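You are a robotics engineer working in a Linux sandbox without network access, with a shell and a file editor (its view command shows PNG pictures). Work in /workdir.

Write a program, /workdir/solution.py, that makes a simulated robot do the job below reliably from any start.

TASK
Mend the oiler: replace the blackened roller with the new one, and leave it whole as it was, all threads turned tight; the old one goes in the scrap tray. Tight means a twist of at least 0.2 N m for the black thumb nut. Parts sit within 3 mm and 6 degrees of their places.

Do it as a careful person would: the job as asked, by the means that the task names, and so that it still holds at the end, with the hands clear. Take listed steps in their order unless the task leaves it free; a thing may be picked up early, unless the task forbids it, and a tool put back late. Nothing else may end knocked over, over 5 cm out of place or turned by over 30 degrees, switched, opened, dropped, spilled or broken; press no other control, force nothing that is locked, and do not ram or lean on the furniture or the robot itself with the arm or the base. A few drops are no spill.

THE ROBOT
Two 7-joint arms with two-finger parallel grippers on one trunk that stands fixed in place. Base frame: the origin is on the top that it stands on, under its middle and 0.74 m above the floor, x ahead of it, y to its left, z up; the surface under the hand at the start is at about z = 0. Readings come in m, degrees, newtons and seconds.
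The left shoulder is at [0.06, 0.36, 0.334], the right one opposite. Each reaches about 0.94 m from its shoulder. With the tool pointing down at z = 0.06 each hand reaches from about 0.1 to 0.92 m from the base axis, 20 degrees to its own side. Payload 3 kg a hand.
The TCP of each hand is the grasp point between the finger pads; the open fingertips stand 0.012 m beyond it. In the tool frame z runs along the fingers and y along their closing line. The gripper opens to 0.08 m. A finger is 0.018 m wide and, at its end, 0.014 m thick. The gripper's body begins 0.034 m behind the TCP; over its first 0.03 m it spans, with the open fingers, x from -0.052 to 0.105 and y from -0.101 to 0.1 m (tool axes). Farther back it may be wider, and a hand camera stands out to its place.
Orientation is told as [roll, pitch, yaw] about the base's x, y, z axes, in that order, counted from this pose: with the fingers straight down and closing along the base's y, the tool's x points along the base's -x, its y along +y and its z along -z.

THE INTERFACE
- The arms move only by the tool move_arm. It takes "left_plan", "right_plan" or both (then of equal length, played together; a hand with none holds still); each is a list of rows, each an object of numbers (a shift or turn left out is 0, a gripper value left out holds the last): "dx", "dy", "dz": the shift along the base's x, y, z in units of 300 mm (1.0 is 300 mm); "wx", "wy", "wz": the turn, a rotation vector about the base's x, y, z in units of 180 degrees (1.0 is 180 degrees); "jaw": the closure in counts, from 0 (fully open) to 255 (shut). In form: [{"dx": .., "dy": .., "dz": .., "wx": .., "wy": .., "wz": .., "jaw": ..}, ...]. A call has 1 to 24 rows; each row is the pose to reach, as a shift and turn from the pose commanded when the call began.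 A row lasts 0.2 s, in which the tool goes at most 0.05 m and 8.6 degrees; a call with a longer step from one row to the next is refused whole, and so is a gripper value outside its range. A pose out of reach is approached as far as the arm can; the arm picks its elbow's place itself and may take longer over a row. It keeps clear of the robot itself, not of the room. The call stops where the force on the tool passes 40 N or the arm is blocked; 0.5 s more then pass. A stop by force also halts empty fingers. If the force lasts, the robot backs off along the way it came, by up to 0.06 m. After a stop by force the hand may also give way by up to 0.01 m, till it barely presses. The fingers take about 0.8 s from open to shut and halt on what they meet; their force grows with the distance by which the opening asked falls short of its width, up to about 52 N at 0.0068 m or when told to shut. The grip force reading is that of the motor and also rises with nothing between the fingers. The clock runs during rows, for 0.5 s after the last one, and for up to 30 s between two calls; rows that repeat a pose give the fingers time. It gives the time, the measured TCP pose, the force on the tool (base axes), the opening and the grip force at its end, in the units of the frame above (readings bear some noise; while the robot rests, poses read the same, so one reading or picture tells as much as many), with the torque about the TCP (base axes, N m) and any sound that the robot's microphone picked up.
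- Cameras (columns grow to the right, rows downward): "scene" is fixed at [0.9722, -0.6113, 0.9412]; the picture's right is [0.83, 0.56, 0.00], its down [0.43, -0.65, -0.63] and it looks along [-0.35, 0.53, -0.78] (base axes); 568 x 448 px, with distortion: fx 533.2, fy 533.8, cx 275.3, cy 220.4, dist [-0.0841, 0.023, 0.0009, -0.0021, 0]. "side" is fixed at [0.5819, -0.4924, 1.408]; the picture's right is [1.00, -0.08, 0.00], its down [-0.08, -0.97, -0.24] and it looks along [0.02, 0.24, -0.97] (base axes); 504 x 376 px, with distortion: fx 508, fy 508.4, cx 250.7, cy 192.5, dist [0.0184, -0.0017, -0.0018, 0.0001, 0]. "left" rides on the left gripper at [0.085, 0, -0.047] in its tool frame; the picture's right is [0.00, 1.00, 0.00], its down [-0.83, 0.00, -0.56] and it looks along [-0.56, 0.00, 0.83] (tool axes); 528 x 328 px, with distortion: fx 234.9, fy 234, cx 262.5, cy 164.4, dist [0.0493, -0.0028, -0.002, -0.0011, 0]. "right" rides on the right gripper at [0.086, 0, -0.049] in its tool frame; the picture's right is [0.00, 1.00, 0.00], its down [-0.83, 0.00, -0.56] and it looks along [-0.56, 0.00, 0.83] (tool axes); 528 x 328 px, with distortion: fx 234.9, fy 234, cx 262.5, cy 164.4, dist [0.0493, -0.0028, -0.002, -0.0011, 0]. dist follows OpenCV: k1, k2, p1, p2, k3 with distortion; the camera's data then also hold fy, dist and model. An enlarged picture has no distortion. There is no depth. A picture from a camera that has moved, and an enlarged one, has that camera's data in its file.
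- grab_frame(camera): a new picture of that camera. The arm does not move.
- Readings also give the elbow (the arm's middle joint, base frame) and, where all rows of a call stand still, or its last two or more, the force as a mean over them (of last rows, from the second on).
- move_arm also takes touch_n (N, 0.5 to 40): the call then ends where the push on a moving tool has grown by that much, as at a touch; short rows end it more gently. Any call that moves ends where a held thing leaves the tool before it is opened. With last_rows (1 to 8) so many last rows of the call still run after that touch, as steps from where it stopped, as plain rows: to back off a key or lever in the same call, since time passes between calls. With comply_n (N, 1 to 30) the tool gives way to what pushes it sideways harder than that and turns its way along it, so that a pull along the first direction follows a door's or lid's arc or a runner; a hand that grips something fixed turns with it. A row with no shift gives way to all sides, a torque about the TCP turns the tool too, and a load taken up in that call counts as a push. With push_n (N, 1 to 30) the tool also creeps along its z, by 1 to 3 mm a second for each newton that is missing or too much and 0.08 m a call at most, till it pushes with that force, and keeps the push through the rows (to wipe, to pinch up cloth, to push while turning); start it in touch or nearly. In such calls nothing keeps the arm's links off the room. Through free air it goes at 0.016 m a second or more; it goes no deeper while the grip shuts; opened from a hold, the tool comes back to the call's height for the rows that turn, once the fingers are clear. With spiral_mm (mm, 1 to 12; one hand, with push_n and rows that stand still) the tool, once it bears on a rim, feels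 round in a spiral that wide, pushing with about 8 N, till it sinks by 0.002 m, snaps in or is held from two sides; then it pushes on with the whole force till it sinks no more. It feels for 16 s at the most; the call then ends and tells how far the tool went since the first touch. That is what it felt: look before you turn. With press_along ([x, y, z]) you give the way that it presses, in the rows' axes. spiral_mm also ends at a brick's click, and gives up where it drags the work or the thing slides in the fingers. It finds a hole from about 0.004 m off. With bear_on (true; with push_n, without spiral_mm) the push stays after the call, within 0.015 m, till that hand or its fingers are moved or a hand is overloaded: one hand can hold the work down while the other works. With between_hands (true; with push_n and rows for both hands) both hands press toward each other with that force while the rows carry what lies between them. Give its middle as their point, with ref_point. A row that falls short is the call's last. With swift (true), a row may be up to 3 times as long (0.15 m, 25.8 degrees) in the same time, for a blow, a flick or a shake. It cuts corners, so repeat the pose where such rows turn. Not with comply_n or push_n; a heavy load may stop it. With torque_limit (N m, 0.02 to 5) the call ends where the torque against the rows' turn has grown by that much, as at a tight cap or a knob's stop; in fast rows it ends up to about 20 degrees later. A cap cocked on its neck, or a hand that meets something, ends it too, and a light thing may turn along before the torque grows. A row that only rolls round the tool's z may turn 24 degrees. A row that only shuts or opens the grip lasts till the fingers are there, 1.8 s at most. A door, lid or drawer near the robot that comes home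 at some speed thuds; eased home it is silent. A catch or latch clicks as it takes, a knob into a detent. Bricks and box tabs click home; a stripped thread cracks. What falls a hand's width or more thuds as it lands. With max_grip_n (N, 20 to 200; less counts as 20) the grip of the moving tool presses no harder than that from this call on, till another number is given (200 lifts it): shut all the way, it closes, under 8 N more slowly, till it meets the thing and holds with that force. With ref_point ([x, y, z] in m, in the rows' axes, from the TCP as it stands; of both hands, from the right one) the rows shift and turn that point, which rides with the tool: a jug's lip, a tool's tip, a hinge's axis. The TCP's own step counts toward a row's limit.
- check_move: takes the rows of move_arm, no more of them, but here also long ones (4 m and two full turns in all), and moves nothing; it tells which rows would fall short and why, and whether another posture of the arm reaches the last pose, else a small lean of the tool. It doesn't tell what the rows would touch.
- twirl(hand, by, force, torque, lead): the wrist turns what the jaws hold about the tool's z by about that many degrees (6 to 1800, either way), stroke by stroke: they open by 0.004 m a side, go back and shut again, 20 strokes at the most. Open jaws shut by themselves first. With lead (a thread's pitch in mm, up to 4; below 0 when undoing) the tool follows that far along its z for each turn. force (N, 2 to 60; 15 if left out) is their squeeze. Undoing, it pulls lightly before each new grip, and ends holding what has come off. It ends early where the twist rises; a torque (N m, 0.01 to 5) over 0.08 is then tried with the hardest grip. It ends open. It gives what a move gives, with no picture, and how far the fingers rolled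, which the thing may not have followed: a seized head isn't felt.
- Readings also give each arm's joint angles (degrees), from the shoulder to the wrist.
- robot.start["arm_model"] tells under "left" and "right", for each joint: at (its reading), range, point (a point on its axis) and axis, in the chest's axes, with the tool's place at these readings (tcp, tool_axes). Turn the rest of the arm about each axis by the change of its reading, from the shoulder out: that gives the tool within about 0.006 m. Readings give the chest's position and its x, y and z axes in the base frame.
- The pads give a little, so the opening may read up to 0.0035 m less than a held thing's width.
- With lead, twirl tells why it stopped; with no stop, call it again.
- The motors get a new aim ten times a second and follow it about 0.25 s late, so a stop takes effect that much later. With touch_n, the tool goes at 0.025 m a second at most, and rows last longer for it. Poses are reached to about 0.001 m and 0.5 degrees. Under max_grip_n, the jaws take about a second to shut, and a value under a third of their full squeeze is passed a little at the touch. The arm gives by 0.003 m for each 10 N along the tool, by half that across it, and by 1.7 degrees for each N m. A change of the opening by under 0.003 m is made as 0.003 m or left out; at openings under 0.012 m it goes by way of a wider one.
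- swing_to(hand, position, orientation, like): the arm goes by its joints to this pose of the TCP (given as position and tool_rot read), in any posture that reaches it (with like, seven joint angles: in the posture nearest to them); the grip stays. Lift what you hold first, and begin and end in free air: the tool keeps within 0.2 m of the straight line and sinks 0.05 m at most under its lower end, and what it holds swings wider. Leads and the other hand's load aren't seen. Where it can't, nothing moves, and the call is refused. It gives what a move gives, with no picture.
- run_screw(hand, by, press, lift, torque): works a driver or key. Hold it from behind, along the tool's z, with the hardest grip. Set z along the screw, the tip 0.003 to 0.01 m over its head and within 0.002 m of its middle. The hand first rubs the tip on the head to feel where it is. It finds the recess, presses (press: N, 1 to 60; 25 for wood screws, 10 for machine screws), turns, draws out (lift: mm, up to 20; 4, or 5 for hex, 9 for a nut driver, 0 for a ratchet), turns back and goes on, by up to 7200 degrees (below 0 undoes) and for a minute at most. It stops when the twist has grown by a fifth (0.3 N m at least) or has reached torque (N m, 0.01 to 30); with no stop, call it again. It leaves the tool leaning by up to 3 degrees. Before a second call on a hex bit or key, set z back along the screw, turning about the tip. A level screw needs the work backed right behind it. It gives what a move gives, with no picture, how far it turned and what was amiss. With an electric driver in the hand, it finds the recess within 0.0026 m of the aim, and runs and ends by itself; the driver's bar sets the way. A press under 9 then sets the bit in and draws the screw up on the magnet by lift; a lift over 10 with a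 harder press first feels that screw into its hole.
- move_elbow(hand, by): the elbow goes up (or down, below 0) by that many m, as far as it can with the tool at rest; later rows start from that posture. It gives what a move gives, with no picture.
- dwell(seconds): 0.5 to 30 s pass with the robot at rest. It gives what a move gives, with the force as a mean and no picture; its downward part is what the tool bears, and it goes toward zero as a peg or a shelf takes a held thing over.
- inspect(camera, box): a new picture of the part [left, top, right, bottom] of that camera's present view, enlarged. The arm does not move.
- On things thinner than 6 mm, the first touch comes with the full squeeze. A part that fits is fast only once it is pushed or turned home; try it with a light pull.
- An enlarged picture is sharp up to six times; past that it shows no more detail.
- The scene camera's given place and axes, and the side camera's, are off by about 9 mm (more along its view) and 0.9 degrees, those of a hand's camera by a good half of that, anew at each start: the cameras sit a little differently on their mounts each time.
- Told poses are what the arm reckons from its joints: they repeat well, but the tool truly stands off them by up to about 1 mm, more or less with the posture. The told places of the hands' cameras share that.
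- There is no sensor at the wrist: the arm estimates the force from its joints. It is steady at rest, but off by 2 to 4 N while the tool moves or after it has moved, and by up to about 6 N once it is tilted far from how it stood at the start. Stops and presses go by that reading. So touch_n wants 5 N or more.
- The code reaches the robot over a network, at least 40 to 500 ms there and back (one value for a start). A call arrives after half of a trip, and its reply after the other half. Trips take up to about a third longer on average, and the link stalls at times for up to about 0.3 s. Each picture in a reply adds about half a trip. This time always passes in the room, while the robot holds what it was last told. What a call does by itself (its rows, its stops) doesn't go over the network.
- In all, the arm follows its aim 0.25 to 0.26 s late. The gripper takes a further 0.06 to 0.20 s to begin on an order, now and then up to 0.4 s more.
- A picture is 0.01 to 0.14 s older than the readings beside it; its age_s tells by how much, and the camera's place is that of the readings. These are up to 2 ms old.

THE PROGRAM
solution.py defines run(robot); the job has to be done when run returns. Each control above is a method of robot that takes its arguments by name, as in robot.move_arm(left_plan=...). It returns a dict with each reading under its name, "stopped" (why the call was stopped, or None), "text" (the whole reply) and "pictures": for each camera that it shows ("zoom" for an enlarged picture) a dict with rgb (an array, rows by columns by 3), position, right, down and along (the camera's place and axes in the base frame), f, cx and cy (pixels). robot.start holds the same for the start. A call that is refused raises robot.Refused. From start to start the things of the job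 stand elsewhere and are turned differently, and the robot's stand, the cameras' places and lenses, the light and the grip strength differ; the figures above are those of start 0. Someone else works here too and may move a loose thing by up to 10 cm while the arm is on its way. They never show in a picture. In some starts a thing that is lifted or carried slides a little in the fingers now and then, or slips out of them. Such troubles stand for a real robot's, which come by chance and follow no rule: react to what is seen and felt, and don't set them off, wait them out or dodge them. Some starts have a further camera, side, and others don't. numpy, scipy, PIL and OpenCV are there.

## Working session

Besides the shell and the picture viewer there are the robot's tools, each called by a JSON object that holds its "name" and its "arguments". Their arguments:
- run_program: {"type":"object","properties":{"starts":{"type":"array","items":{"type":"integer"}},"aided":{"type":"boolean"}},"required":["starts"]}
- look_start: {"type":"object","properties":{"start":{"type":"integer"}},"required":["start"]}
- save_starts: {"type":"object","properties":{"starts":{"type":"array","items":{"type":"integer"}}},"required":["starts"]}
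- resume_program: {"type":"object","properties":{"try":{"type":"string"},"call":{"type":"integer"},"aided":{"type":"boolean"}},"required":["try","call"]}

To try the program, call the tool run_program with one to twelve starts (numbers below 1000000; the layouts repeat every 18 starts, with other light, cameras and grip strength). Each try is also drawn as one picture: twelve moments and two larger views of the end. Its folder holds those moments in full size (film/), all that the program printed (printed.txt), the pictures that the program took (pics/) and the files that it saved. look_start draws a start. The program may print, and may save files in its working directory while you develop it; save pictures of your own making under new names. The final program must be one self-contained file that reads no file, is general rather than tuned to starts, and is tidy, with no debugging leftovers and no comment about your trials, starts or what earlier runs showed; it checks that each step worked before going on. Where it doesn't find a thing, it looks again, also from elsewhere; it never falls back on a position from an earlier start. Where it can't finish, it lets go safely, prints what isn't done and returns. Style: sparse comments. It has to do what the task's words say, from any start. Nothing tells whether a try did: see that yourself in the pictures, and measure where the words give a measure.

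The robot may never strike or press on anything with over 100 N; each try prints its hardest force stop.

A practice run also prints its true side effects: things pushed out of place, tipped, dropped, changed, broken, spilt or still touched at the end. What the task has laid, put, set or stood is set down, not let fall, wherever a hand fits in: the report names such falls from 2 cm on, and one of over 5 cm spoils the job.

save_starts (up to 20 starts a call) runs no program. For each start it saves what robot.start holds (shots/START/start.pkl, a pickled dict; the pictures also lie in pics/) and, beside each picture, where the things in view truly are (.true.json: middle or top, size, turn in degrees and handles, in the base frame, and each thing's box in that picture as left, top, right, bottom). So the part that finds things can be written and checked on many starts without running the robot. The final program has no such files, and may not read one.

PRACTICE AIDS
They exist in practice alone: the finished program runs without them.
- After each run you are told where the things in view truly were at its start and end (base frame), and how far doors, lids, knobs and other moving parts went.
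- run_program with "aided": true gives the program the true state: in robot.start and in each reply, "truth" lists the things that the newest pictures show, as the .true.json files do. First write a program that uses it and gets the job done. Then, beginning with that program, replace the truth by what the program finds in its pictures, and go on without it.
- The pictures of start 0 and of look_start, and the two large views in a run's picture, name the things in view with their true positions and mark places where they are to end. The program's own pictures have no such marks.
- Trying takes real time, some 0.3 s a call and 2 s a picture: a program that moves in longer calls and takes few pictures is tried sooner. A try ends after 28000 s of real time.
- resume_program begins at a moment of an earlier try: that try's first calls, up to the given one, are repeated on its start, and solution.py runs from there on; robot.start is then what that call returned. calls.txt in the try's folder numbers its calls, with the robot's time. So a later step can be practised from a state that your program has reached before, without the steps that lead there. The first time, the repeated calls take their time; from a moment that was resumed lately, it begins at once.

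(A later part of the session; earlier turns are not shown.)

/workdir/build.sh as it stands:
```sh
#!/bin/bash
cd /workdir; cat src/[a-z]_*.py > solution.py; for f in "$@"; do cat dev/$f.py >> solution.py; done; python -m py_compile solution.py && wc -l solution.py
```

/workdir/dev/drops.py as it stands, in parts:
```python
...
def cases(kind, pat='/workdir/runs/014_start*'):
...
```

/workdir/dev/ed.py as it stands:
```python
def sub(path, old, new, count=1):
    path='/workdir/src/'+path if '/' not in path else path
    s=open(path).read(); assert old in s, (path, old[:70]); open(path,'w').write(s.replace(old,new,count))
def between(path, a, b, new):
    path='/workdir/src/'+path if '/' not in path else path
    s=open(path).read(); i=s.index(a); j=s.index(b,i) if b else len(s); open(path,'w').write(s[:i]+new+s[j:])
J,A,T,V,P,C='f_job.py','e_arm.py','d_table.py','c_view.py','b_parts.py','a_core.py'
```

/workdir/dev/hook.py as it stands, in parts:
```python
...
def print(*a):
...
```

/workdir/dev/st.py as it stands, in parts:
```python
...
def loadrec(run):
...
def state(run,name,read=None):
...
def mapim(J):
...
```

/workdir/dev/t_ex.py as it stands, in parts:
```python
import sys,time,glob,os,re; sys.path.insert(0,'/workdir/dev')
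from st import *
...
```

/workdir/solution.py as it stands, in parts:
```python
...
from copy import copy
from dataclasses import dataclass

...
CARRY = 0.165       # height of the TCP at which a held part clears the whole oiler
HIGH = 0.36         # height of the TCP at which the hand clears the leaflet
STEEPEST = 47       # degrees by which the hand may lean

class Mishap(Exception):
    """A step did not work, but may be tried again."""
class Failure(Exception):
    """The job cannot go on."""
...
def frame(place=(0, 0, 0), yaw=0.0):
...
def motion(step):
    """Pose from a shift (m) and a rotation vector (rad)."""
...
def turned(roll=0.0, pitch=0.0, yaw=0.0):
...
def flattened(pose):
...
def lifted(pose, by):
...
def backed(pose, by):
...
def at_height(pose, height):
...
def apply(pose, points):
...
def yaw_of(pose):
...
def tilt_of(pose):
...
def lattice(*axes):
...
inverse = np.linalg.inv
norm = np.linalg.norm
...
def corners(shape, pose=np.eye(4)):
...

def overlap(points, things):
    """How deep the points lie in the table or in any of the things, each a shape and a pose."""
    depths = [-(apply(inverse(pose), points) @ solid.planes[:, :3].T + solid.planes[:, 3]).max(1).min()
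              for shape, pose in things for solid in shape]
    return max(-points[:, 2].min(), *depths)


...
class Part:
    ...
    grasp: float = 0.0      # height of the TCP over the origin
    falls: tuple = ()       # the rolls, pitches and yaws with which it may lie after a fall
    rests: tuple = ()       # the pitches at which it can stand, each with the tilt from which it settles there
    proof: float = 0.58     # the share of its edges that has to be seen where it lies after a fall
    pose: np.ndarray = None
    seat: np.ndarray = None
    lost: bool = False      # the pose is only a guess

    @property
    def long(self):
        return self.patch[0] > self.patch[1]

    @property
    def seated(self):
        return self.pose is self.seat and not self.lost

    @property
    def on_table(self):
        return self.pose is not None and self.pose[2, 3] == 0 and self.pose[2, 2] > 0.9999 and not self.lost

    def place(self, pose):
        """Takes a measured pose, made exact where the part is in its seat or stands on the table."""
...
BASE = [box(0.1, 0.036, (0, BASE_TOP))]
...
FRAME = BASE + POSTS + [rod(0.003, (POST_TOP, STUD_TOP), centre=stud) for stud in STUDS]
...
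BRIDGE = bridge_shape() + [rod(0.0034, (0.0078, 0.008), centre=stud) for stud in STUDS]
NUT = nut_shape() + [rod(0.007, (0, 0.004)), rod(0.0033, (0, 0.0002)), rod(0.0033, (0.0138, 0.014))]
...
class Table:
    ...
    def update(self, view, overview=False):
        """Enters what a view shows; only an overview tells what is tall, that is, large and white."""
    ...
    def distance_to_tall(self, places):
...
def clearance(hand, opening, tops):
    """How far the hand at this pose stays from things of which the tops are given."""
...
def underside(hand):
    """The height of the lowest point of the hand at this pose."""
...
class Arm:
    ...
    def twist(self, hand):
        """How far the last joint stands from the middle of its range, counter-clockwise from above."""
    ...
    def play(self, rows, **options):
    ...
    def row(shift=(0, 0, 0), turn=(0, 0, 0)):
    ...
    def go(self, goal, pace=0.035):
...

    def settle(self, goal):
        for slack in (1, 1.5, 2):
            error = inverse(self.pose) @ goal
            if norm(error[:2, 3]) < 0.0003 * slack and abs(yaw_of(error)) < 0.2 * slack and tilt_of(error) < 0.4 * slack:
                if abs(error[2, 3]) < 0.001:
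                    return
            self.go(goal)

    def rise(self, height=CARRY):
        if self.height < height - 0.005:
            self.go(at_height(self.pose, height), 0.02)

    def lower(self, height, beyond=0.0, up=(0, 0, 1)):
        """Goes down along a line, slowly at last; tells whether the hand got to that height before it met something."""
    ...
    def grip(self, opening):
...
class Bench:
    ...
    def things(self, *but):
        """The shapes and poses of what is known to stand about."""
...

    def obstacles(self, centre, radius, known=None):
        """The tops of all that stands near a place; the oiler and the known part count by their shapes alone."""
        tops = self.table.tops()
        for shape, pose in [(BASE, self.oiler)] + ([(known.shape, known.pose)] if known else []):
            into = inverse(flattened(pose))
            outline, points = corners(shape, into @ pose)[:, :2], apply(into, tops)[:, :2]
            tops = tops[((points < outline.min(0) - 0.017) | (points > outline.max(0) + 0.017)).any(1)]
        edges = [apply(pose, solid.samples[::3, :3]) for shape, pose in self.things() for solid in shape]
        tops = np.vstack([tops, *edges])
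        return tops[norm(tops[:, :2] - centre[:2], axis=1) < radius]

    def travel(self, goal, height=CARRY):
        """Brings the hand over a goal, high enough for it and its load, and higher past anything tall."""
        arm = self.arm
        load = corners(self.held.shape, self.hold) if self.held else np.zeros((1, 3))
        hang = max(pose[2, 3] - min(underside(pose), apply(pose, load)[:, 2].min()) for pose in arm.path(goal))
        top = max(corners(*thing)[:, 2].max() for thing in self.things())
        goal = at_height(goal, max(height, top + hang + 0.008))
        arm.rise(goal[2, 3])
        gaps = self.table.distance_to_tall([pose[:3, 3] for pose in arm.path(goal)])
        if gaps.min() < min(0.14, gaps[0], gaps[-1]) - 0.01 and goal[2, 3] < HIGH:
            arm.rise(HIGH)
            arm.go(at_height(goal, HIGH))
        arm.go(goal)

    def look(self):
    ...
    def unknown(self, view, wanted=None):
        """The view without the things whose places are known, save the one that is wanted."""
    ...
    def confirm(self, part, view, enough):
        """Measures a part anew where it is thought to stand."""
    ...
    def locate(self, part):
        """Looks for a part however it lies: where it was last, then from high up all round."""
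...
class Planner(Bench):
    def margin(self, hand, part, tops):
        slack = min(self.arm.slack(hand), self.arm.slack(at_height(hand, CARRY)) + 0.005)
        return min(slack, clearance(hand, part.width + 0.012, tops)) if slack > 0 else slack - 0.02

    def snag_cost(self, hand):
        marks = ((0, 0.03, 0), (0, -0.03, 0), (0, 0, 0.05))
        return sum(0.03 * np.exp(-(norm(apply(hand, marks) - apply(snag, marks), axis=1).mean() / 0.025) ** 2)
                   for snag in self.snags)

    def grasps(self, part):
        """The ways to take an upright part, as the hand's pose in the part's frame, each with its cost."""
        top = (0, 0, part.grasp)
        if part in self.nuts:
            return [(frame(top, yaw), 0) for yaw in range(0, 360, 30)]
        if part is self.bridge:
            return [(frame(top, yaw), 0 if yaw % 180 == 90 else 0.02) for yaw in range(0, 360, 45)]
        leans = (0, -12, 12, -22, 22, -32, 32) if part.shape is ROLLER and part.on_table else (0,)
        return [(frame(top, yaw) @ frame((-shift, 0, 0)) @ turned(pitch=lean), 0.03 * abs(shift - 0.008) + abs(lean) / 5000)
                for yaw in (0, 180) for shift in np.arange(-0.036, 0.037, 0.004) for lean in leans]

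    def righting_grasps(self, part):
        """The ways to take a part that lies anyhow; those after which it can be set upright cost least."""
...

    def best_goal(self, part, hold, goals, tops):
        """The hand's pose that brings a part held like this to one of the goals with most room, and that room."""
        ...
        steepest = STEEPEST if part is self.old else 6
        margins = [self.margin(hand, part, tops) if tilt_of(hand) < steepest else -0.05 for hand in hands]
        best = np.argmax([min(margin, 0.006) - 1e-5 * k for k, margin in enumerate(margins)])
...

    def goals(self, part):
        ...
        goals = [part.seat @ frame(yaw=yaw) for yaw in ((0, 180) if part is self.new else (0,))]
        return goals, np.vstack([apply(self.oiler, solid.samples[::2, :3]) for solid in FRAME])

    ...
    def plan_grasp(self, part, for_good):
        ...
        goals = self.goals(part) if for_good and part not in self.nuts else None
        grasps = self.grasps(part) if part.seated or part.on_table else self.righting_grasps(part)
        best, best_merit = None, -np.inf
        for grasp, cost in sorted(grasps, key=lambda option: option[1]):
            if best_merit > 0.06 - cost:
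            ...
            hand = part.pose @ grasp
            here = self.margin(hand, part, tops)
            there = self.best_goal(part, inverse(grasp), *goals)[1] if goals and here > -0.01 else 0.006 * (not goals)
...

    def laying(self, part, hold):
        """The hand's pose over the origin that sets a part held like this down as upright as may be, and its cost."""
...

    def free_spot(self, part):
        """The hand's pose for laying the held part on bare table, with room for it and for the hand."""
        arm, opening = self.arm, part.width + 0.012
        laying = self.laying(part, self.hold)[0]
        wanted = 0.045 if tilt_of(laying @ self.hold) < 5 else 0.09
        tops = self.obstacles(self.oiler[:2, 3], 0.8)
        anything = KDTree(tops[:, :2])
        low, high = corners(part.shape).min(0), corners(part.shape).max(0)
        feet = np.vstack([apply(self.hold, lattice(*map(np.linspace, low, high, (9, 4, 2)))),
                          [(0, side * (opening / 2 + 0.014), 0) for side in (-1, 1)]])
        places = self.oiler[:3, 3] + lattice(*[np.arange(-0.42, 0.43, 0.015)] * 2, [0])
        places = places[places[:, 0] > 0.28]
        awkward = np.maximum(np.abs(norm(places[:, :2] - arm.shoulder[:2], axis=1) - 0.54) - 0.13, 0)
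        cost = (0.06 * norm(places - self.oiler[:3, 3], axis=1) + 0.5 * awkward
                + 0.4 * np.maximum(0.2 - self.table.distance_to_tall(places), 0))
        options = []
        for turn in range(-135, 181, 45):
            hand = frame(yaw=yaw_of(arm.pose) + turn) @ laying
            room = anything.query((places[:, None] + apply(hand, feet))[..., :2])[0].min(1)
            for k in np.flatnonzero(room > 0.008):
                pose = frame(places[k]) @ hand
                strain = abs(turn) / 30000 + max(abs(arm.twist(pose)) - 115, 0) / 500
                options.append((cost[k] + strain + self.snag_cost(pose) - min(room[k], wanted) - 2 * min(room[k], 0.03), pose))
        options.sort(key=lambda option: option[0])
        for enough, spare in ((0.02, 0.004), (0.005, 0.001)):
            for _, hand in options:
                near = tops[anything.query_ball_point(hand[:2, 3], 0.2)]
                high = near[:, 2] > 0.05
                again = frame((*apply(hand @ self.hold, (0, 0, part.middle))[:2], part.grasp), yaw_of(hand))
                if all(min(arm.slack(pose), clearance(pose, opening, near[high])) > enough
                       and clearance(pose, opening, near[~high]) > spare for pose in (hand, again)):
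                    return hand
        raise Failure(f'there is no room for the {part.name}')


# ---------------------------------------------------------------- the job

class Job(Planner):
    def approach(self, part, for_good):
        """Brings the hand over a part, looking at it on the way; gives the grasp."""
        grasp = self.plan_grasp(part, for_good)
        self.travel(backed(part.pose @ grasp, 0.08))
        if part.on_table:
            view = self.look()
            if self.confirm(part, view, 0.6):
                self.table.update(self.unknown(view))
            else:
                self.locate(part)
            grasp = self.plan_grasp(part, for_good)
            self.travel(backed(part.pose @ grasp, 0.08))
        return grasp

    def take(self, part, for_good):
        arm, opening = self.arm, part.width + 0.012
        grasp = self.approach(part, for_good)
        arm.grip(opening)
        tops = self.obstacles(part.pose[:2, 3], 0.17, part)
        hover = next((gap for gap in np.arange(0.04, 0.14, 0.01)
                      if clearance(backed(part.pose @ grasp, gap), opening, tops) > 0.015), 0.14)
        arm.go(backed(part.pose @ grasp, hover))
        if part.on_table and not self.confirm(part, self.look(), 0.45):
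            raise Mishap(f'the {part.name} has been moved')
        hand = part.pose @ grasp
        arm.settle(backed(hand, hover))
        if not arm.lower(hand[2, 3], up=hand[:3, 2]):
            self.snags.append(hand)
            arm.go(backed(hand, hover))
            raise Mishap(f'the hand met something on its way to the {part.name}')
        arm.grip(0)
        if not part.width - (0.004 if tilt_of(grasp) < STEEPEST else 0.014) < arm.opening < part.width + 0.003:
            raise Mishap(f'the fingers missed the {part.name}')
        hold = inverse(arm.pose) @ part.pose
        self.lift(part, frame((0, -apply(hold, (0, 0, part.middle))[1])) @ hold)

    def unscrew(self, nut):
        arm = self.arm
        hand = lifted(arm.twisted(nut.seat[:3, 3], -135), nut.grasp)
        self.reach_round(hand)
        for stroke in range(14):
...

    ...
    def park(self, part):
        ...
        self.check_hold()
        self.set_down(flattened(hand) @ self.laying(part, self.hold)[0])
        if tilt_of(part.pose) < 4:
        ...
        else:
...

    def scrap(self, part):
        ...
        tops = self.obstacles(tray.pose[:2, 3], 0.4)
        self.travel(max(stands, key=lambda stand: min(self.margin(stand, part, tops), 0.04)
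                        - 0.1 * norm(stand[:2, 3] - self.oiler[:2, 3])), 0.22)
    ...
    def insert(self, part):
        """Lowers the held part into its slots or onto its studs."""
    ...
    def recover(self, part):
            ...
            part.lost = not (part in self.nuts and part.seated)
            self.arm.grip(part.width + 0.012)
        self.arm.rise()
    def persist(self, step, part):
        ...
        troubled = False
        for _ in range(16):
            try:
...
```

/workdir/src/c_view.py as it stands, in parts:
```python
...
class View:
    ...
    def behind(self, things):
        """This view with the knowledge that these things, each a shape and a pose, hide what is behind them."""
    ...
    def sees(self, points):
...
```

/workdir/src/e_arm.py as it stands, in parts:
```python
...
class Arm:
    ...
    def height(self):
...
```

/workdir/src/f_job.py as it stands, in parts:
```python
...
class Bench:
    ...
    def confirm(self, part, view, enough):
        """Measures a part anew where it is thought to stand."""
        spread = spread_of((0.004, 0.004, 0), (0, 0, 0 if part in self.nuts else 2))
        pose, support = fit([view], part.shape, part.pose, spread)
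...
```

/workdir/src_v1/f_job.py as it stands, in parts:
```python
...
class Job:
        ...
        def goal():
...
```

```bash
cd /workdir; cp -r src src_v2; cat > src/e_grips.py <<'E'


# ---------------------------------------------------------------- ways to hold a part

def plain_grasps(part):
    top = (0, 0, part.grasp)
    if part.shape is NUT:
        return [(frame(top, yaw), 0) for yaw in range(0, 360, 30)]
    if part.shape is BRIDGE:
        return [(frame(top, yaw), 0 if yaw % 180 == 90 else 0.02) for yaw in range(0, 360, 45)]
    return [(frame(top, yaw) @ frame((-shift, 0, 0)), 0.03 * abs(shift - 0.008))
            for yaw in (0, 180) for shift in np.arange(-0.036, 0.037, 0.004)]


def leaning_grasps(part):
    if part.long:
        ways = lattice(np.arange(-0.04, 0.041, 0.01), (0, 90), (0, 180))
    else:
        uphill = np.degrees(np.arctan2(part.pose[2, 1], part.pose[2, 0]))
        ways = lattice([0], [0], uphill + np.arange(0, 360, 15 if part.on_table else 30))
    floor = corners(part.shape, part.pose)[:, 2].min()
    for shift, roll, yaw in ways:
        for lean in range(-180, 180, 5):
            hand = part.pose @ frame((shift, 0, part.middle)) @ turned(roll, 0, yaw) @ turned(pitch=lean)
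            if abs(hand[2, 1]) < 0.3 and tilt_of(hand) < STEEPEST:
                lift = max(floor + 0.002 - underside(hand), 0)
                grasp = inverse(part.pose) @ lifted(hand, lift)
                if lift < 0.015:
                    yield grasp, (laying(part, inverse(grasp))[1] + 0.03 * abs(shift) + 0.01 * abs(hand[2, 1])
                                  + 0.2 * lift + min(abs(lean), 30) / 10000 + 0.005 * part.on_table)


def grasps(part):
    """The ways to take a part, as the hand's pose in the part's frame, each with its cost, cheapest first."""
    options = plain_grasps(part) if part.seated or part.on_table else []
    return sorted(options + ([] if part.seated else list(leaning_grasps(part))), key=lambda option: option[1])


def laying(part, hold):
    """The hand's pose over the origin that sets a part held like this down as upright as may be, and its cost."""
    if part.shape is NUT:
        hold = hold @ frame(yaw=np.degrees(np.arctan2(-hold[1, 0], hold[1, 1])))
    points = corners(part.shape, hold)
    for pitch, give in part.rests:
        exact = turned(pitch=pitch) @ inverse(hold)
        axis = np.cross(exact[:3, 2], (0, 0, 1))
        for tilt in range(0, give + 1, 5):
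            hand = at_height(motion(np.r_[0, 0, 0, axis * np.radians(tilt) / (norm(axis) + 1e-9)]) @ exact, 0)
            touch = -apply(hand, points)[:, 2].min()
            drop = max(-underside(hand) - touch, 0)
            if tilt_of(hand) < STEEPEST and drop < 0.005:
                hand = inverse(flattened(hand)) @ at_height(hand, touch + drop)
                return hand, 0.008 * (pitch != 0) + tilt / 10000 + 0.5 * drop
    return frame((0, 0, max(-points[:, 2].min(), 0.013))), 0.02
E
cat > /tmp/e4.py <<'E'
import sys; sys.path.insert(0,'/workdir/dev')
from ed import *
sub(C,"from dataclasses import dataclass","from dataclasses import dataclass, replace")
sub(C,"STEEPEST = 47 ","STEEPEST = 47 ")
between(J,"    def grasps(self, part):","    def best_goal","")
between(J,"    def laying(self","    def free_spot","")
between(J,"    def margin(self","    def snag_cost",'''    def margin(self, hand, opening, tops):
        """The room that the hand has at a pose, or how well that pose and the way to it are in reach, if less."""
        above = backed(hand, 0.06)
        slack = min(self.arm.slack(hand), self.arm.slack(at_height(above, max(above[2, 3], CARRY))) + 0.005)
        return min(slack, clearance(hand, opening, tops)) if slack > 0 else slack - 0.02

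''')
sub(P,'''    @property
    def seated(self):''','''    @property
    def opening(self):
        return self.width + 0.012

    @property
    def seated(self):''')
sub(J,"self.margin(hand, part, tops) if tilt","self.margin(hand, part.opening, tops) if tilt")
sub(J,"here = self.margin(hand, part, tops)","here = self.margin(hand, part.opening, tops)")
sub(J,"self.margin(stand, part, tops)","self.margin(stand, part.opening, tops)")
sub(J,"self.arm.grip(part.width + 0.012)","self.arm.grip(part.opening)")
sub(J,"        grasps = self.grasps(part) if part.seated or part.on_table else self.righting_grasps(part)\n","")
sub(J,"sorted(grasps, key=lambda option: option[1]):","grasps(part):")
sub(J,"self.laying(part, self.hold)[0])","laying(part, self.hold)[0])")
between(J,"    def obstacles(self","    def travel",'''    def obstacles(self, centre, radius, known=None, but=None):
        """The tops of all that stands near a place; the oiler and the known part count by their shapes alone."""
        tops = self.table.tops()
        for shape, pose in [(BASE, self.oiler)] + ([(known.shape, known.pose)] if known else []):
            into = inverse(flattened(pose))
            outline, points = corners(shape, into @ pose)[:, :2], apply(into, tops)[:, :2]
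            tops = tops[((points < outline.min(0) - 0.017) | (points > outline.max(0) + 0.017)).any(1)]
        tops = np.vstack([tops, *(wires(*thing) for thing in self.things(but))])
        return tops[norm(tops[:, :2] - centre[:2], axis=1) < radius]

''')
sub(C,'''def overlap(points''','''def wires(shape, pose):
    return apply(pose, np.vstack([solid.samples[::3, :3] for solid in shape]))


def overlap(points''')
sub(J,"return goals, np.vstack([apply(self.oiler, solid.samples[::2, :3]) for solid in FRAME])","return goals, wires(FRAME, self.oiler)")
between(J,"    def free_spot(self","# ---------------------------------------------------------------- the job",'''    def free_spot(self, part):
        """The hand's pose for laying the held part on bare table, with room for it and for taking it again."""
        arm, laid = self.arm, replace(part)
        down = laying(part, self.hold)[0]
        laid.place(down @ self.hold)
        again = [inverse(down) @ laid.pose @ grasp for grasp, _ in grasps(laid)[:2]] or [np.eye(4)]
        tops = self.obstacles(self.oiler[:2, 3], 0.8)
        anything = KDTree(tops[:, :2])
        low, high = corners(part.shape).min(0), corners(part.shape).max(0)
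        feet = np.vstack([apply(self.hold, lattice(*map(np.linspace, low, high, (9, 4, 2)))),
                          [(0, side * (part.opening / 2 + 0.014), 0) for side in (-1, 1)]])
        places = self.oiler[:3, 3] + lattice(*[np.arange(-0.42, 0.43, 0.015)] * 2, [0])
        places = places[places[:, 0] > 0.28]
        awkward = np.maximum(np.abs(norm(places[:, :2] - arm.shoulder[:2], axis=1) - 0.54) - 0.13, 0)
        cost = (0.06 * norm(places - self.oiler[:3, 3], axis=1) + 0.5 * awkward
                + 0.4 * np.maximum(0.2 - self.table.distance_to_tall(places), 0))
        options = []
        for turn in range(-135, 181, 45):
            hand = frame(yaw=yaw_of(arm.pose) + turn) @ down
            room = anything.query((places[:, None] + apply(hand, feet))[..., :2])[0].min(1)
            merit = np.minimum(room, 0.045 if laid.on_table else 0.09) + 2 * np.minimum(room, 0.03) - cost
            for k in np.flatnonzero(room > 0.008):
                pose = frame(places[k]) @ hand
                strain = abs(turn) / 30000 + max(abs(arm.twist(pose)) - 115, 0) / 500 + self.snag_cost(pose)
                options.append((strain - merit[k], pose))
        options.sort(key=lambda option: option[0])

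        def roomy(pose, enough, spare):
            if self.margin(pose, 0, tops[:0]) < enough:
                return False
            near = tops[anything.query_ball_point(pose[:2, 3], 0.2)]
            high = near[:, 2] > 0.05
            return clearance(pose, part.opening, near[high]) > enough and clearance(pose, part.opening, near[~high]) > spare

        for demands, regrips in (((0.02, 0.004), again), ((0.005, 0.001), again), ((0.005, 0.001), [np.eye(4)])):
            for _, hand in options:
                if roomy(hand, *demands) and any(roomy(hand @ regrip, *demands) for regrip in regrips):
                    return hand
        raise Failure(f'there is no room for the {part.name}')

    def cramped(self, part, hand):
        """Whether something high is in the way of this grasp, or it has been tried in vain."""
        tops = self.obstacles(part.pose[:2, 3], 0.17, part, part)
        return clearance(hand, part.opening, tops[tops[:, 2] > 0.04]) < -0.002 or self.snag_cost(hand) > 0.015

    def plan_shove(self, part):
        """The pose from which the shut fingers push a part into the open, and the shift; None if there is none."""
        middle, own = apply(part.pose, (0, 0, part.middle)), wires(part.shape, part.pose)
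        tops = self.obstacles(middle, 0.3, part, part)
        anything, high = KDTree(tops[:, :2]), KDTree(np.vstack([tops[tops[:, 2] > 0.04], (9, 9, 0)])[:, :2])
        best, best_merit = None, high.query(middle[:2])[0] + 0.01
        for heading, length in lattice(yaw_of(part.pose) + np.arange(0, 360, 90 if part.long else 30), (0.09, 0.05)):
            way = frame(yaw=heading)[:3, 0]
            touched = sum(anything.query((own + share * length * way)[:, :2])[0].min() < 0.003 for share in (0.7, 1))
            merit = min(high.query((middle + length * way)[:2])[0], 0.13) - 0.015 * touched
            for lean, yaw, gap in lattice((0, 25, -15, 45, -25), heading + np.arange(0, 360, 45), (0.003, 0.012)):
                if merit <= best_merit:
                    break
                hand = frame(middle[:2], yaw) @ turned(pitch=-lean)
                hand = lifted(hand, own[:, 2].min() + gap - underside(hand))
                back = next(d for d in np.arange(0, 0.3, 0.005) if clearance(frame(-d * way) @ hand, 0, own) > 0.005)
                path = (frame(d * way) @ hand for d in np.arange(-back, length - back + 0.01, 0.01))
                if back > 0.01 and all(self.margin(pose, 0, tops) > 0.002 for pose in path):
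                    hand = frame(-back * way) @ hand
                    if merit - self.snag_cost(hand) > best_merit:
                        best, best_merit = (hand, (length + 0.005) * way), merit - self.snag_cost(hand)
        return best


''')
between(J,"    def approach(self","    def unscrew",'''    def approach(self, part, for_good):
        """Brings the hand over a part, looking at it on the way; gives the grasp."""
        grasp = self.plan_grasp(part, for_good)
        if part.on_table:
            self.travel(backed(part.pose @ grasp, 0.06))
            view = self.look()
            if self.confirm(part, view, 0.6):
                self.table.update(self.unknown(view))
            else:
                self.locate(part)
            grasp = self.plan_grasp(part, for_good)
        return grasp

    def hover(self, hand, opening, part):
        """Brings the fingers close over a pose at a part, but clear of all; gives the gap."""
        tops = self.obstacles(hand[:2, 3], 0.17, part)
        gap = next((gap for gap in np.arange(0.04, 0.14, 0.01) if clearance(backed(hand, gap), opening, tops) > 0.015), 0.14)
        self.travel(backed(hand, gap))
        self.arm.grip(opening)
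        self.arm.go(backed(hand, gap))
        return gap

    def descend(self, hand, gap):
        arm = self.arm
        if not (arm.settle(backed(hand, gap)) and arm.lower(hand[2, 3], up=hand[:3, 2])):
            self.snags.append(hand)
            arm.go(backed(hand, gap))
            raise Mishap('the fingers did not get all the way down')

    def shove(self, part, hand, shift):
        arm = self.arm
        gap = self.hover(hand, 0, part)
        self.descend(hand, gap)
        self.snags.append(hand)
        arm.play([arm.row(shift * share) for share in np.linspace(0.05, 1, 20)], touch_n=12)
        part.pose = frame(arm.pose[:2, 3] - hand[:2, 3]) @ part.pose
        arm.go(backed(frame(-0.008 * shift / norm(shift)) @ arm.pose, 0.003))
        arm.go(backed(arm.pose, gap))

    def take(self, part, for_good):
        arm = self.arm
        grasp = self.approach(part, for_good)
        low = corners(part.shape, part.pose)[:, 2].min() < 0.012
        if low and self.cramped(part, part.pose @ grasp) and (push := self.plan_shove(part)):
            self.shove(part, *push)
            raise Mishap(f'the {part.name} first had to be pushed into the open')
        gap = self.hover(part.pose @ grasp, part.opening, part)
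        if part.on_table and not self.confirm(part, self.look(), 0.45):
            raise Mishap(f'the {part.name} is no longer seen in its place')
        self.descend(part.pose @ grasp, gap)
        arm.grip(0)
        if not part.width - (0.004 if tilt_of(grasp) < STEEPEST else 0.014) < arm.opening < part.width + 0.003:
            self.snags.append(part.pose @ grasp)
            raise Mishap(f'the fingers missed the {part.name}')
        hold = inverse(arm.pose) @ part.pose
        self.lift(part, frame((0, -apply(hold, (0, 0, part.middle))[1])) @ hold)

''')
between(A,"    def settle(self","    def rise",'''    def settle(self, goal):
        """Corrects the hand's pose; tells whether it came near the goal."""
        for slack in (1, 1.5, 2):
            error = inverse(self.pose) @ goal
            if norm(error[:2, 3]) < 0.0003 * slack and abs(yaw_of(error)) < 0.2 * slack and tilt_of(error) < 0.4 * slack:
                if abs(error[2, 3]) < 0.001:
                    break
            self.go(goal)
        return norm(self.pose[:3, 3] - goal[:3, 3]) < 0.004

''')
sub(J,"for _ in range(16):","for _ in range(24):")
E
python /tmp/e4.py; ./build.sh; python -m pyflakes solution.py 2>&1 | head
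```

```text
1384 solution.py
python3.13: No module named pyflakes
```

```bash
cd /workdir; cat > /tmp/e5.py <<'E'
import sys; sys.path.insert(0,'/workdir/dev')
from ed import *
sub(J,'''        """Measures a part anew where it is thought to stand."""
''','''        """Measures a part anew where it is thought to stand; false if it should be seen there but is not."""
        view = view.behind(self.things(part, self.tray))
        if view.sees(wires(part.shape, part.pose)).mean() < 0.4:
            return True
''')
E
python /tmp/e5.py; ./build.sh; cat > dev/t_tight.py <<'E'
import sys,time; sys.path.insert(0,'/workdir/dev')
from st import *
run,st,name=sys.argv[1:4]
R=loadrec(run); J=state(run,st,R[-1]['read']); J.snags=[]
part=next(p for p in J.parts if p.name==name)
J.table.height[norm(J.table.points[...,:2]-J.oiler[:2,3],axis=2)<0.16]=0
for yaw in eval(sys.argv[4]):
  print('yaw',yaw)
  for y in eval(sys.argv[5]):
    row=[];t0=time.time()
    for x in (0,0.03,0.06):
        part.pose=J.oiler@frame((x,y),yaw); part.lost=False
        if overlap(wires(part.shape,part.pose),J.things(part))>0.0005: row.append('x'.ljust(44)); continue
        g=J.plan_grasp(part,True); h=part.pose@g
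        m=J.margin(h,part.opening,J.obstacles(part.pose[:2,3],0.17,part)); s=''
        if J.cramped(part,h):
            p=J.plan_shove(part); s='NONE' if p is None else f"shove {(p[1][:2]@J.oiler[:2,:2]*1000).round()} l{tilt_of(p[0]):.0f} z{p[0][2,3]*1000:.0f}"
        row.append(f"m{m*1000:4.0f} l{tilt_of(h):3.0f} {s}".ljust(44))
    print(f'{y:6.3f}',''.join(row),round(time.time()-t0),flush=True)
E
(python dev/t_tight.py runs/020_start69 state10 "second thumb nut" "[0]" "(-0.049,-0.06,-0.07,-0.09,0.049,0.07)" > /tmp/o1 2>&1 &  python dev/t_tight.py runs/020_start69 state8 "wick bar" "[0,25]" "(-0.049,-0.07,-0.1,-0.125,0.05,0.09)" > /tmp/o2 2>&1; wait); cat /tmp/o1 /tmp/o2
```

```text
1387 solution.py
yaw 0
-0.049 m   1 l 30                                  m   1 l 30                                  m  -1 l 30                                   1
-0.060 m   6 l 25                                  m   6 l 30                                  m   6 l 30                                   1
-0.070 m   6 l 15                                  m   6 l 20                                  m   6 l 20                                   1
-0.090 m   6 l  5                                  m   6 l  5                                  m   6 l  0                                   1
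 0.049 m  -2 l 30                                  m   2 l 35                                  m  -2 l 30 NONE                              2
 0.070 m   5 l 45                                  m   3 l 25                                  m   0 l 35                                   1
yaw 0
-0.049 m -18 l 40 NONE                             m  -3 l 30                                  m   3 l 30                                   2
-0.070 m -18 l 40 shove [ -0. -55.] l25 z27        m   0 l 35                                  m   1 l  5                                   2
-0.100 m -12 l 40 shove [ -0. -55.] l0 z15         m  -2 l 30 shove [ -0. -95.] l0 z15         m   6 l 15                                   2
-0.125 m   6 l  0                                  m   6 l  0                                  m   1 l  0                                   1
 0.050 m -20 l  0 NONE                             m  -4 l 30                                  m  -3 l  5 NONE                              2
 0.090 x                                           x                                           x                                            0
yaw 25
-0.049 x                                           x                                           x                                            0
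-0.070 m  -2 l 30                                  m -20 l  0 shove [-50. -23.] l25 z27        m  -6 l 30 shove [ 23. -50.] l25 z27         2
-0.100 m   2 l 30                                  m  -3 l  0 shove [-50. -23.] l25 z18        m   3 l 15                                   2
-0.125 m   6 l  0                                  x                                           m   6 l  0                                   1
 0.050 x                                           x                                           x                                            0
 0.090 x                                           x                                           x                                            0
```

```bash
cd /workdir; cat > /tmp/e6.py <<'E'
import sys; sys.path.insert(0,'/workdir/dev')
from ed import *
between(J,"    def plan_shove(self","# ---------------------------------------------------------------- the job",'''    def plan_shove(self, part):
        """The pose from which the shut fingers push a part into the open, and the shift; None if there is none."""
        middle, own = apply(part.pose, (0, 0, part.middle)), wires(part.shape, part.pose)
        tops = self.obstacles(middle, 0.3, part, part)
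        anything, hands = KDTree(tops[:, :2]), [part.pose @ grasp for grasp, _ in grasps(part)[::7]]
        shifts = [frame(yaw=yaw_of(part.pose) + turn)[:3, 0] * length
                  for turn in range(0, 360, 90 if part.long else 30) for length in (0.06, 0.1)]

        def gain(shift):
            room = max((self.margin(frame(shift) @ hand, part.opening, tops) for hand in hands), default=0)
            return min(room, 0.02) - 0.01 * (anything.query((own + shift)[:, :2])[0].min() < 0.003) - 0.02 * norm(shift)

        for merit, shift in sorted(((gain(shift), shift) for shift in shifts), key=lambda option: -option[0]):
            way = shift / norm(shift)
            for gap, aside, lean, yaw in lattice(np.arange(0.003, 0.013, 0.003), (0, -0.007, 0.007), (0, 25, -15, 45, -25),
                                                 np.arange(0, 360, 45)) if merit > 0 else ():
                hand = frame(middle[:2], np.degrees(np.arctan2(way[1], way[0]))) @ frame((0, aside), yaw) @ turned(pitch=-lean)
                hand = lifted(hand, own[:, 2].min() + gap - underside(hand))
                back = next(d for d in np.arange(0, 0.3, 0.005) if clearance(frame(-d * way) @ hand, 0, own) > 0.004)
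                hand = frame(-back * way) @ hand
                if back > 0.01 and self.snag_cost(hand) < 0.01 and all(
                        self.margin(frame(share * shift) @ hand, 0, tops) > 0.002 for share in np.linspace(0, 1, 11)):
                    return hand, shift
        return None


''')
E
python /tmp/e6.py; ./build.sh; (python dev/t_tight.py runs/020_start69 state7 "yellow roller" "[0,15]" "(-0.052,-0.07,-0.1,0.052,0.07)" > /tmp/o1 2>&1 &  python dev/t_tight.py runs/020_start69 state8 "wick bar" "[0,25]" "(-0.049,-0.07,-0.1,0.05,0.07)" > /tmp/o2 2>&1; wait); cat /tmp/o1 /tmp/o2;  python dev/t_tight.py runs/020_start69 state9 "bridge" "[0,40]" "(-0.066,-0.08,-0.1)"
```

```text
1389 solution.py
yaw 0
-0.052 m  -7 l  0 NONE                             m  -7 l  0 NONE                             m   4 l 30                                   5
-0.070 m  -2 l  0                                  m  -2 l  0                                  m   1 l 35                                   1
-0.100 m   6 l  0                                  m   5 l  0                                  x                                            1
 0.052 m  -7 l  0 NONE                             m  -7 l  0 NONE                             m   1 l 20                                   3
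 0.070 x                                           x                                           x                                            0
yaw 15
-0.052 x                                           x                                           x                                            0
-0.070 m  -2 l  0                                  m   2 l  0                                  m   5 l  0                                   1
-0.100 m   6 l  0                                  m   6 l  0                                  m   6 l  0                                   1
 0.052 x                                           x                                           x                                            0
 0.070 x                                           x                                           x                                            0
yaw 0
-0.049 m -18 l 40 NONE                             m  -3 l 30                                  m   3 l 30                                   2
-0.070 m -18 l 40 NONE                             m   0 l 35                                  m   1 l  5                                   4
-0.100 m -12 l 40 shove [100.   0.] l0 z15         m  -2 l 30 shove [100.   0.] l0 z15         m   6 l 15                                   2
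 0.050 m -20 l  0 NONE                             m  -4 l 30                                  m  -3 l  5 NONE                              3
 0.070 x                                           x                                           x                                            0
yaw 25
-0.049 x                                           x                                           x                                            0
-0.070 m  -2 l 30                                  m -20 l  0 NONE                             m  -6 l 30 NONE                              5
-0.100 m   2 l 30                                  m  -3 l  0 shove [ 25. -54.] l15 z17        m   3 l 15                                   3
 0.050 x                                           x                                           x                                            0
 0.070 x                                           x                                           m  -0 l  0                                   0
yaw 0
-0.066 m   5 l  5                                  m   3 l  5                                  m   6 l 20                                   1
-0.080 m   6 l  0                                  m   4 l  0                                  m   6 l  5                                   1
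-0.100 m   6 l  0                                  m   6 l  0                                  m   6 l  0                                   1
yaw 40
-0.066 x                                           x                                           x                                            0
-0.080 x                                           x                                           x                                            0
-0.100 x                                           x                                           x                                            0
```

```bash
cd /workdir; cat > /tmp/t.py <<'E'
import sys,time; sys.path.insert(0,'/workdir/dev')
from st import *
run,st,name='runs/020_start69','state8','wick bar'
R=loadrec(run); J=state(run,st,R[-1]['read']); J.snags=[]
part=next(p for p in J.parts if p.name==name)
J.table.height[norm(J.table.points[...,:2]-J.oiler[:2,3],axis=2)<0.16]=0
part.pose=J.oiler@frame((0,-0.07),0)
middle, own = apply(part.pose, (0, 0, part.middle)), wires(part.shape, part.pose)
tops = J.obstacles(middle, 0.3, part, part); G=grasps(part); print(len(G))
for step in (7,1):
  hands=[part.pose @ grasp for grasp, _ in G[::step]]
  for turn in range(0,360,90):
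    for L in (0.06,0.1):
        s=frame(yaw=turn)[:3,0]*L
        print(step,turn,L,round(max(J.margin(frame(s)@h,part.opening,tops) for h in hands),4))
cv2.imwrite('/tmp/a.png',cv2.resize(mapim(J),None,fx=2,fy=2,interpolation=0))
E
python /tmp/t.py
```

```text
326
7 0 0.06 0.001
7 0 0.1 0.006
7 90 0.06 -0.0195
7 90 0.1 -0.0195
7 180 0.06 0.001
7 180 0.1 0.0106
7 270 0.06 0.0127
7 270 0.1 0.023
1 0 0.06 0.001
1 0 0.1 0.0128
1 90 0.06 -0.0179
1 90 0.1 -0.0195
1 180 0.06 0.001
1 180 0.1 0.0123
1 270 0.06 0.013
1 270 0.1 0.023
```

View /tmp/a.png

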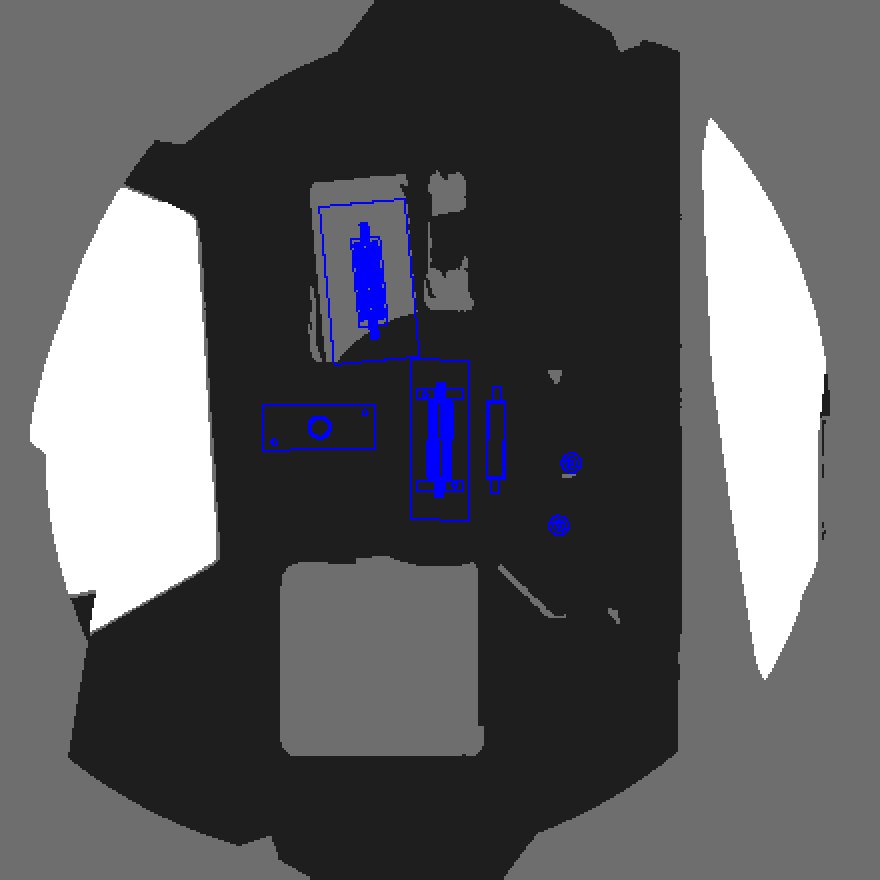

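```bash
cd /workdir; cat > /tmp/e7.py <<'E'
import sys; sys.path.insert(0,'/workdir/dev')
from ed import *
between(J,"        for merit, shift in sorted(((gain","# ---------------------------------------------------------------- the job",'''        styles = lattice((0.003, 0.006, 0.009, 0.012), (0, -0.007, 0.007), (0, -10, 15, -20, 30, -28, 45), range(0, 360, 45))
        for shift in sorted(filter(lambda shift: gain(shift) > 0, shifts), key=gain, reverse=True):
            way = frame(middle[:2], np.degrees(np.arctan2(shift[1], shift[0])))
            for gap, aside, lean, yaw in styles:
                hand = way @ frame((0, aside), yaw) @ turned(pitch=lean)
                hand = lifted(hand, own[:, 2].min() + gap - underside(hand))
                backs = (frame(-back * way[:3, 0]) @ hand for back in np.arange(0, 0.3, 0.005))
                start = next(pose for pose in backs if clearance(pose, 0, own) > 0.004)
                if norm(start - hand) > 0.01 and self.snag_cost(start) < 0.01 and all(
                        self.margin(frame(share * shift) @ start, 0, tops) > 0.002 for share in np.linspace(0, 1, 11)):
                    return start, shift
        return None


''')
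E
python /tmp/e7.py; ./build.sh; (python dev/t_tight.py runs/020_start69 state7 "yellow roller" "[0]" "(-0.052,-0.06,0.052)" > /tmp/o1 2>&1 &  python dev/t_tight.py runs/020_start69 state8 "wick bar" "[0,25]" "(-0.049,-0.07,-0.1,0.05)" > /tmp/o2 2>&1; wait); cat /tmp/o1 /tmp/o2
```

```text
1389 solution.py
yaw 0
-0.052 m  -7 l  0 NONE                             m  -7 l  0 NONE                             m   4 l 30                                   8
-0.060 m  -3 l  0                                  m  -3 l  0 NONE                             m  -3 l  0 shove [60.  0.] l20 z18           7
 0.052 m  -7 l  0 NONE                             m  -7 l  0 NONE                             m   1 l 20                                   4
yaw 0
-0.049 m -18 l 40 NONE                             m  -3 l 30                                  m   3 l 30                                   3
-0.070 m -18 l 40 shove [ -0. -60.] l20 z24        m   0 l 35                                  m   1 l  5                                   3
-0.100 m -12 l 40 shove [100.   0.] l0 z15         m  -2 l 30 shove [100.   0.] l0 z15         m   6 l 15                                   3
 0.050 m -20 l  0 NONE                             m  -4 l 30                                  m  -3 l  5 NONE                              4
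yaw 25
-0.049 x                                           x                                           x                                            0
-0.070 m  -2 l 30                                  m -20 l  0 shove [-54. -25.] l28 z21        m  -6 l 30 NONE                              6
-0.100 m   2 l 30                                  m  -3 l  0 shove [ 42. -91.] l10 z23        m   3 l 15                                   2
 0.050 x                                           x                                           x                                            0
```

```bash
cd /workdir; cat > /tmp/e8.py <<'E'
import sys; sys.path.insert(0,'/workdir/dev')
from ed import *
between(J,"        def gain(shift):","        styles = ",'''        def contacts(shift):
            return (anything.query((own + shift)[:, :2])[0] < 0.003).sum()

        def gain(shift):
            room = max((self.margin(frame(shift) @ hand, part.opening, tops) for hand in hands), default=0)
            return min(room, 0.02) - 0.02 * norm(shift) if contacts(shift) <= contacts(0) else 0

''')
sub(J,"grasps(part)[::7]","grasps(part)[::3]")
E
python /tmp/e8.py; ./build.sh; (python dev/t_tight.py runs/020_start69 state7 "yellow roller" "[0]" "(-0.052,-0.06,0.052)" > /tmp/o1 2>&1 &  python dev/t_tight.py runs/020_start69 state8 "wick bar" "[0,25]" "(-0.049,-0.055,-0.07,0.05)" > /tmp/o2 2>&1; wait); cat /tmp/o1 /tmp/o2
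```

```text
1392 solution.py
yaw 0
-0.052 m  -7 l  0 NONE                             m  -7 l  0 NONE                             m   4 l 30                                   19
-0.060 m  -3 l  0                                  m  -3 l  0 NONE                             m  -3 l  0 shove [60.  0.] l20 z18           4
 0.052 m  -7 l  0 NONE                             m  -7 l  0 NONE                             m   1 l 20                                   4
yaw 0
-0.049 m -18 l 40 NONE                             m  -3 l 30                                  m   3 l 30                                   10
-0.055 m -18 l 40 NONE                             m  -4 l 35                                  m  -3 l  5 NONE                              11
-0.070 m -18 l 40 shove [ -0. -60.] l20 z24        m   0 l 35                                  m   1 l  5                                   3
 0.050 m -20 l  0 NONE                             m  -4 l 30                                  m  -3 l  5 NONE                              5
yaw 25
-0.049 x                                           x                                           x                                            0
-0.055 x                                           x                                           x                                            0
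-0.070 m  -2 l 30                                  m -20 l  0 shove [-54. -25.] l28 z21        m  -6 l 30 NONE                              5
 0.050 x                                           x                                           x                                            0
```

```bash
cd /workdir; cat > /tmp/t.py <<'E'
import sys,time; sys.path.insert(0,'/workdir/dev')
from st import *
run,st,name='runs/020_start69','state8','wick bar'
R=loadrec(run); J=state(run,st,R[-1]['read']); J.snags=[]
part=next(p for p in J.parts if p.name==name)
J.table.height[norm(J.table.points[...,:2]-J.oiler[:2,3],axis=2)<0.16]=0
part.pose=J.oiler@frame((0,-0.055),0)
middle, own = apply(part.pose, (0, 0, part.middle)), wires(part.shape, part.pose)
tops = J.obstacles(middle, 0.3, part, part)
for s in (1,-1):
  for lean in (0,10,20,28,-30,-45):
    for yaw in (90,):
        hand=J.oiler@frame((0,-0.062),yaw)@turned(pitch=-lean); hand=lifted(hand,0.003-underside(hand))
        print(s,lean,round(hand[2,3],3),[(round(clearance(frame((s*d,0,0))@hand,0,tops)*1000),round(J.arm.slack(frame((s*d,0,0))@hand)*1000)) for d in np.arange(-0.09,0.02,0.02)])
E
python /tmp/t.py
```

```text
1 0 0.015 [(3, 44), (-9, 46), (-11, 48), (-5, 50), (-5, 52), (-5, 54)]
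1 10 0.017 [(9, 40), (-9, 42), (-9, 44), (4, 46), (4, 48), (4, 51)]
1 20 0.018 [(8, 36), (1, 39), (-8, 41), (2, 43), (6, 46), (12, 48)]
1 28 0.018 [(0, 34), (5, 37), (-8, 39), (-8, 42), (-5, 44), (9, 47)]
1 -30 0.018 [(-31, 65), (-31, 66), (-31, 68), (-31, 69), (-31, 71), (-31, 72)]
1 -45 0.019 [(-31, 80), (-31, 81), (-31, 82), (-31, 83), (-31, 84), (-31, 86)]
-1 0 0.015 [(3, 63), (-11, 61), (-9, 59), (-5, 56), (-5, 54), (-5, 52)]
-1 10 0.017 [(9, 60), (-9, 58), (-9, 55), (4, 53), (4, 51), (4, 48)]
-1 20 0.018 [(-2, 58), (-2, 55), (1, 53), (4, 50), (12, 48), (6, 46)]
-1 28 0.018 [(4, 57), (4, 54), (7, 51), (7, 49), (9, 47), (-5, 44)]
-1 -30 0.018 [(-29, 80), (-29, 78), (-29, 76), (-29, 74), (-31, 72), (-31, 71)]
-1 -45 0.019 [(-31, 80), (-31, 91), (-31, 89), (-31, 88), (-31, 86), (-31, 84)]
```

```bash
cd /workdir; cat > /tmp/e9.py <<'E'
import sys; sys.path.insert(0,'/workdir/dev')
from ed import *
between(J,"    def plan_shove(self","# ---------------------------------------------------------------- the job",'''    def shifts(self, part, tops):
        """The shifts over the table that would leave more room for gripping a part, best first."""
        own, anything = wires(part.shape, part.pose), KDTree(tops[:, :2])
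        hands = [part.pose @ grasp for grasp, _ in grasps(part)[::3]]
        shifts = [np.zeros(3)] + [frame(yaw=yaw_of(part.pose) + turn)[:3, 0] * length
                                  for turn in range(0, 360, 90 if part.long else 30) for length in (0.045, 0.07, 0.1)]
        contacts = np.array([(anything.query((own + shift)[:, :2])[0] < 0.003).sum() for shift in shifts])
        room = [max((self.margin(frame(shift) @ hand, part.opening, tops) for hand in hands), default=0) for shift in shifts]
        merit = np.minimum(room, 0.02) - 0.02 * norm(shifts, axis=1)
        return [shifts[k] for k in np.argsort(-merit) if merit[k] > merit[0] + 0.003 and contacts[k] <= contacts[0]]

    def plan_shove(self, part):
        """The pose from which the shut fingers push a part into the open, and the shift; None if there is none."""
        middle, own = apply(part.pose, (0, 0, part.middle)), wires(part.shape, part.pose)
        tops = self.obstacles(middle, 0.3, part, part)
        styles = lattice((0.003, 0.006, 0.009, 0.012), (0, -0.007, 0.007), (0, -10, 15, -20, 30, -28, 45), range(0, 360, 45))
        for shift in self.shifts(part, tops):
            way = frame(middle[:2], np.degrees(np.arctan2(shift[1], shift[0])))
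            for gap, aside, lean, yaw in styles:
                hand = way @ frame((0, aside), yaw) @ turned(pitch=lean)
                hand = lifted(hand, own[:, 2].min() + gap - underside(hand))
                backs = (frame(-back * way[:3, 0]) @ hand for back in np.arange(0, 0.3, 0.005))
                start = next(pose for pose in backs if clearance(pose, 0, own) > 0.004)
                if norm(start - hand) > 0.01 and self.snag_cost(start) < 0.01 and all(
                        self.margin(frame(share * shift) @ start, 0, tops) > 0.002 for share in np.linspace(0, 1, 11)):
                    return start, shift
        return None


''')
E
python /tmp/e9.py; ./build.sh; (python dev/t_tight.py runs/020_start69 state7 "yellow roller" "[0]" "(-0.052,-0.06,0.052)" > /tmp/o1 2>&1 &  python dev/t_tight.py runs/020_start69 state8 "wick bar" "[0,25]" "(-0.049,-0.055,-0.07,0.05)" > /tmp/o2 2>&1; wait); cat /tmp/o1 /tmp/o2
```

```text
1392 solution.py
yaw 0
-0.052 m  -7 l  0 shove [-45.  -0.] l30 z21        m  -7 l  0 shove [-70.  -0.] l30 z21        m   4 l 30                                   25
-0.060 m  -3 l  0                                  m  -3 l  0 shove [70.  0.] l20 z18          m  -3 l  0 NONE                              5
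 0.052 m  -7 l  0 NONE                             m  -7 l  0 NONE                             m   1 l 20                                   11
yaw 0
-0.049 m -18 l 40 shove [-45.  -0.] l30 z21        m  -3 l 30                                  m   3 l 30                                   10
-0.055 m -18 l 40 shove [-45.  -0.] l28 z18        m  -4 l 35                                  m  -3 l  5 shove [45.  0.] l20 z18           18
-0.070 m -18 l 40 shove [100.   0.] l10 z17        m   0 l 35                                  m   1 l  5                                   3
 0.050 m -20 l  0 NONE                             m  -4 l 30                                  m  -3 l  5 NONE                              12
yaw 25
-0.049 x                                           x                                           x                                            0
-0.055 x                                           x                                           x                                            0
-0.070 m  -2 l 30                                  m -20 l  0 shove [-63. -30.] l28 z21        m  -6 l 30 shove [-63. -30.] l20 z27         11
 0.050 x                                           x                                           x                                            0
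```

```bash
cd /workdir; for r in runs/016_start*; do grep -A8 "^DROPPED" $r/log.txt >/dev/null; awk '/^DROPPED/{n=$2" "$3; w=1} w&&/IDENT/{print n, $(NF-3),$(NF-2),$(NF-1),$NF; w=0}' $r/log.txt; done | sort | awk '{print $1, $NF, $(NF-1)}' | tr '\n' ';'; echo; python - <<'E' 2>&1 | tail -30
import sys; sys.path.insert(0,'/workdir/dev')
from drops import *
for k in ('bridge','wick'):
    print(k,[(rs[0]['target']['tilt'],rs[0]['target']['centre'][2]) for s,name,rs in cases(k)])
E
```

```text
bridge 0 0.023];bridge 0 0.115];bridge 0 0.115];bridge 0 0.023];bridge 133 0.024];bridge 0 0.115];bridge 0 0.023];bridge 0 0.023];bridge 0 0.023];bridge 168 0.023];first 0 0.007];first 180 0.007];first 0 0.113];first 0 0.007];first 180 0.007];first 0 0.007];new 1 0.015];second 174 tilt;second 0 0.007];second 0 0.007];second 0 0.107];second 0 0.107];second 0 0.107];second 0 0.113];second 0 0.007];wick 0 0.008];wick 0 0.082];wick 63 0.044];wick 0 0.082];wick 0 0.099];yellow 33 0.081];
bridge [(112, 0.02), (0, 0.023), (7, 0.031), (8, 0.034), (0, 0.115), (31, 0.044), (0, 0.023)]
wick [(0, 0.082), (90, 0.097), (10, 0.09), (0, 0.082), (90, 0.012), (180, 0.008)]
```

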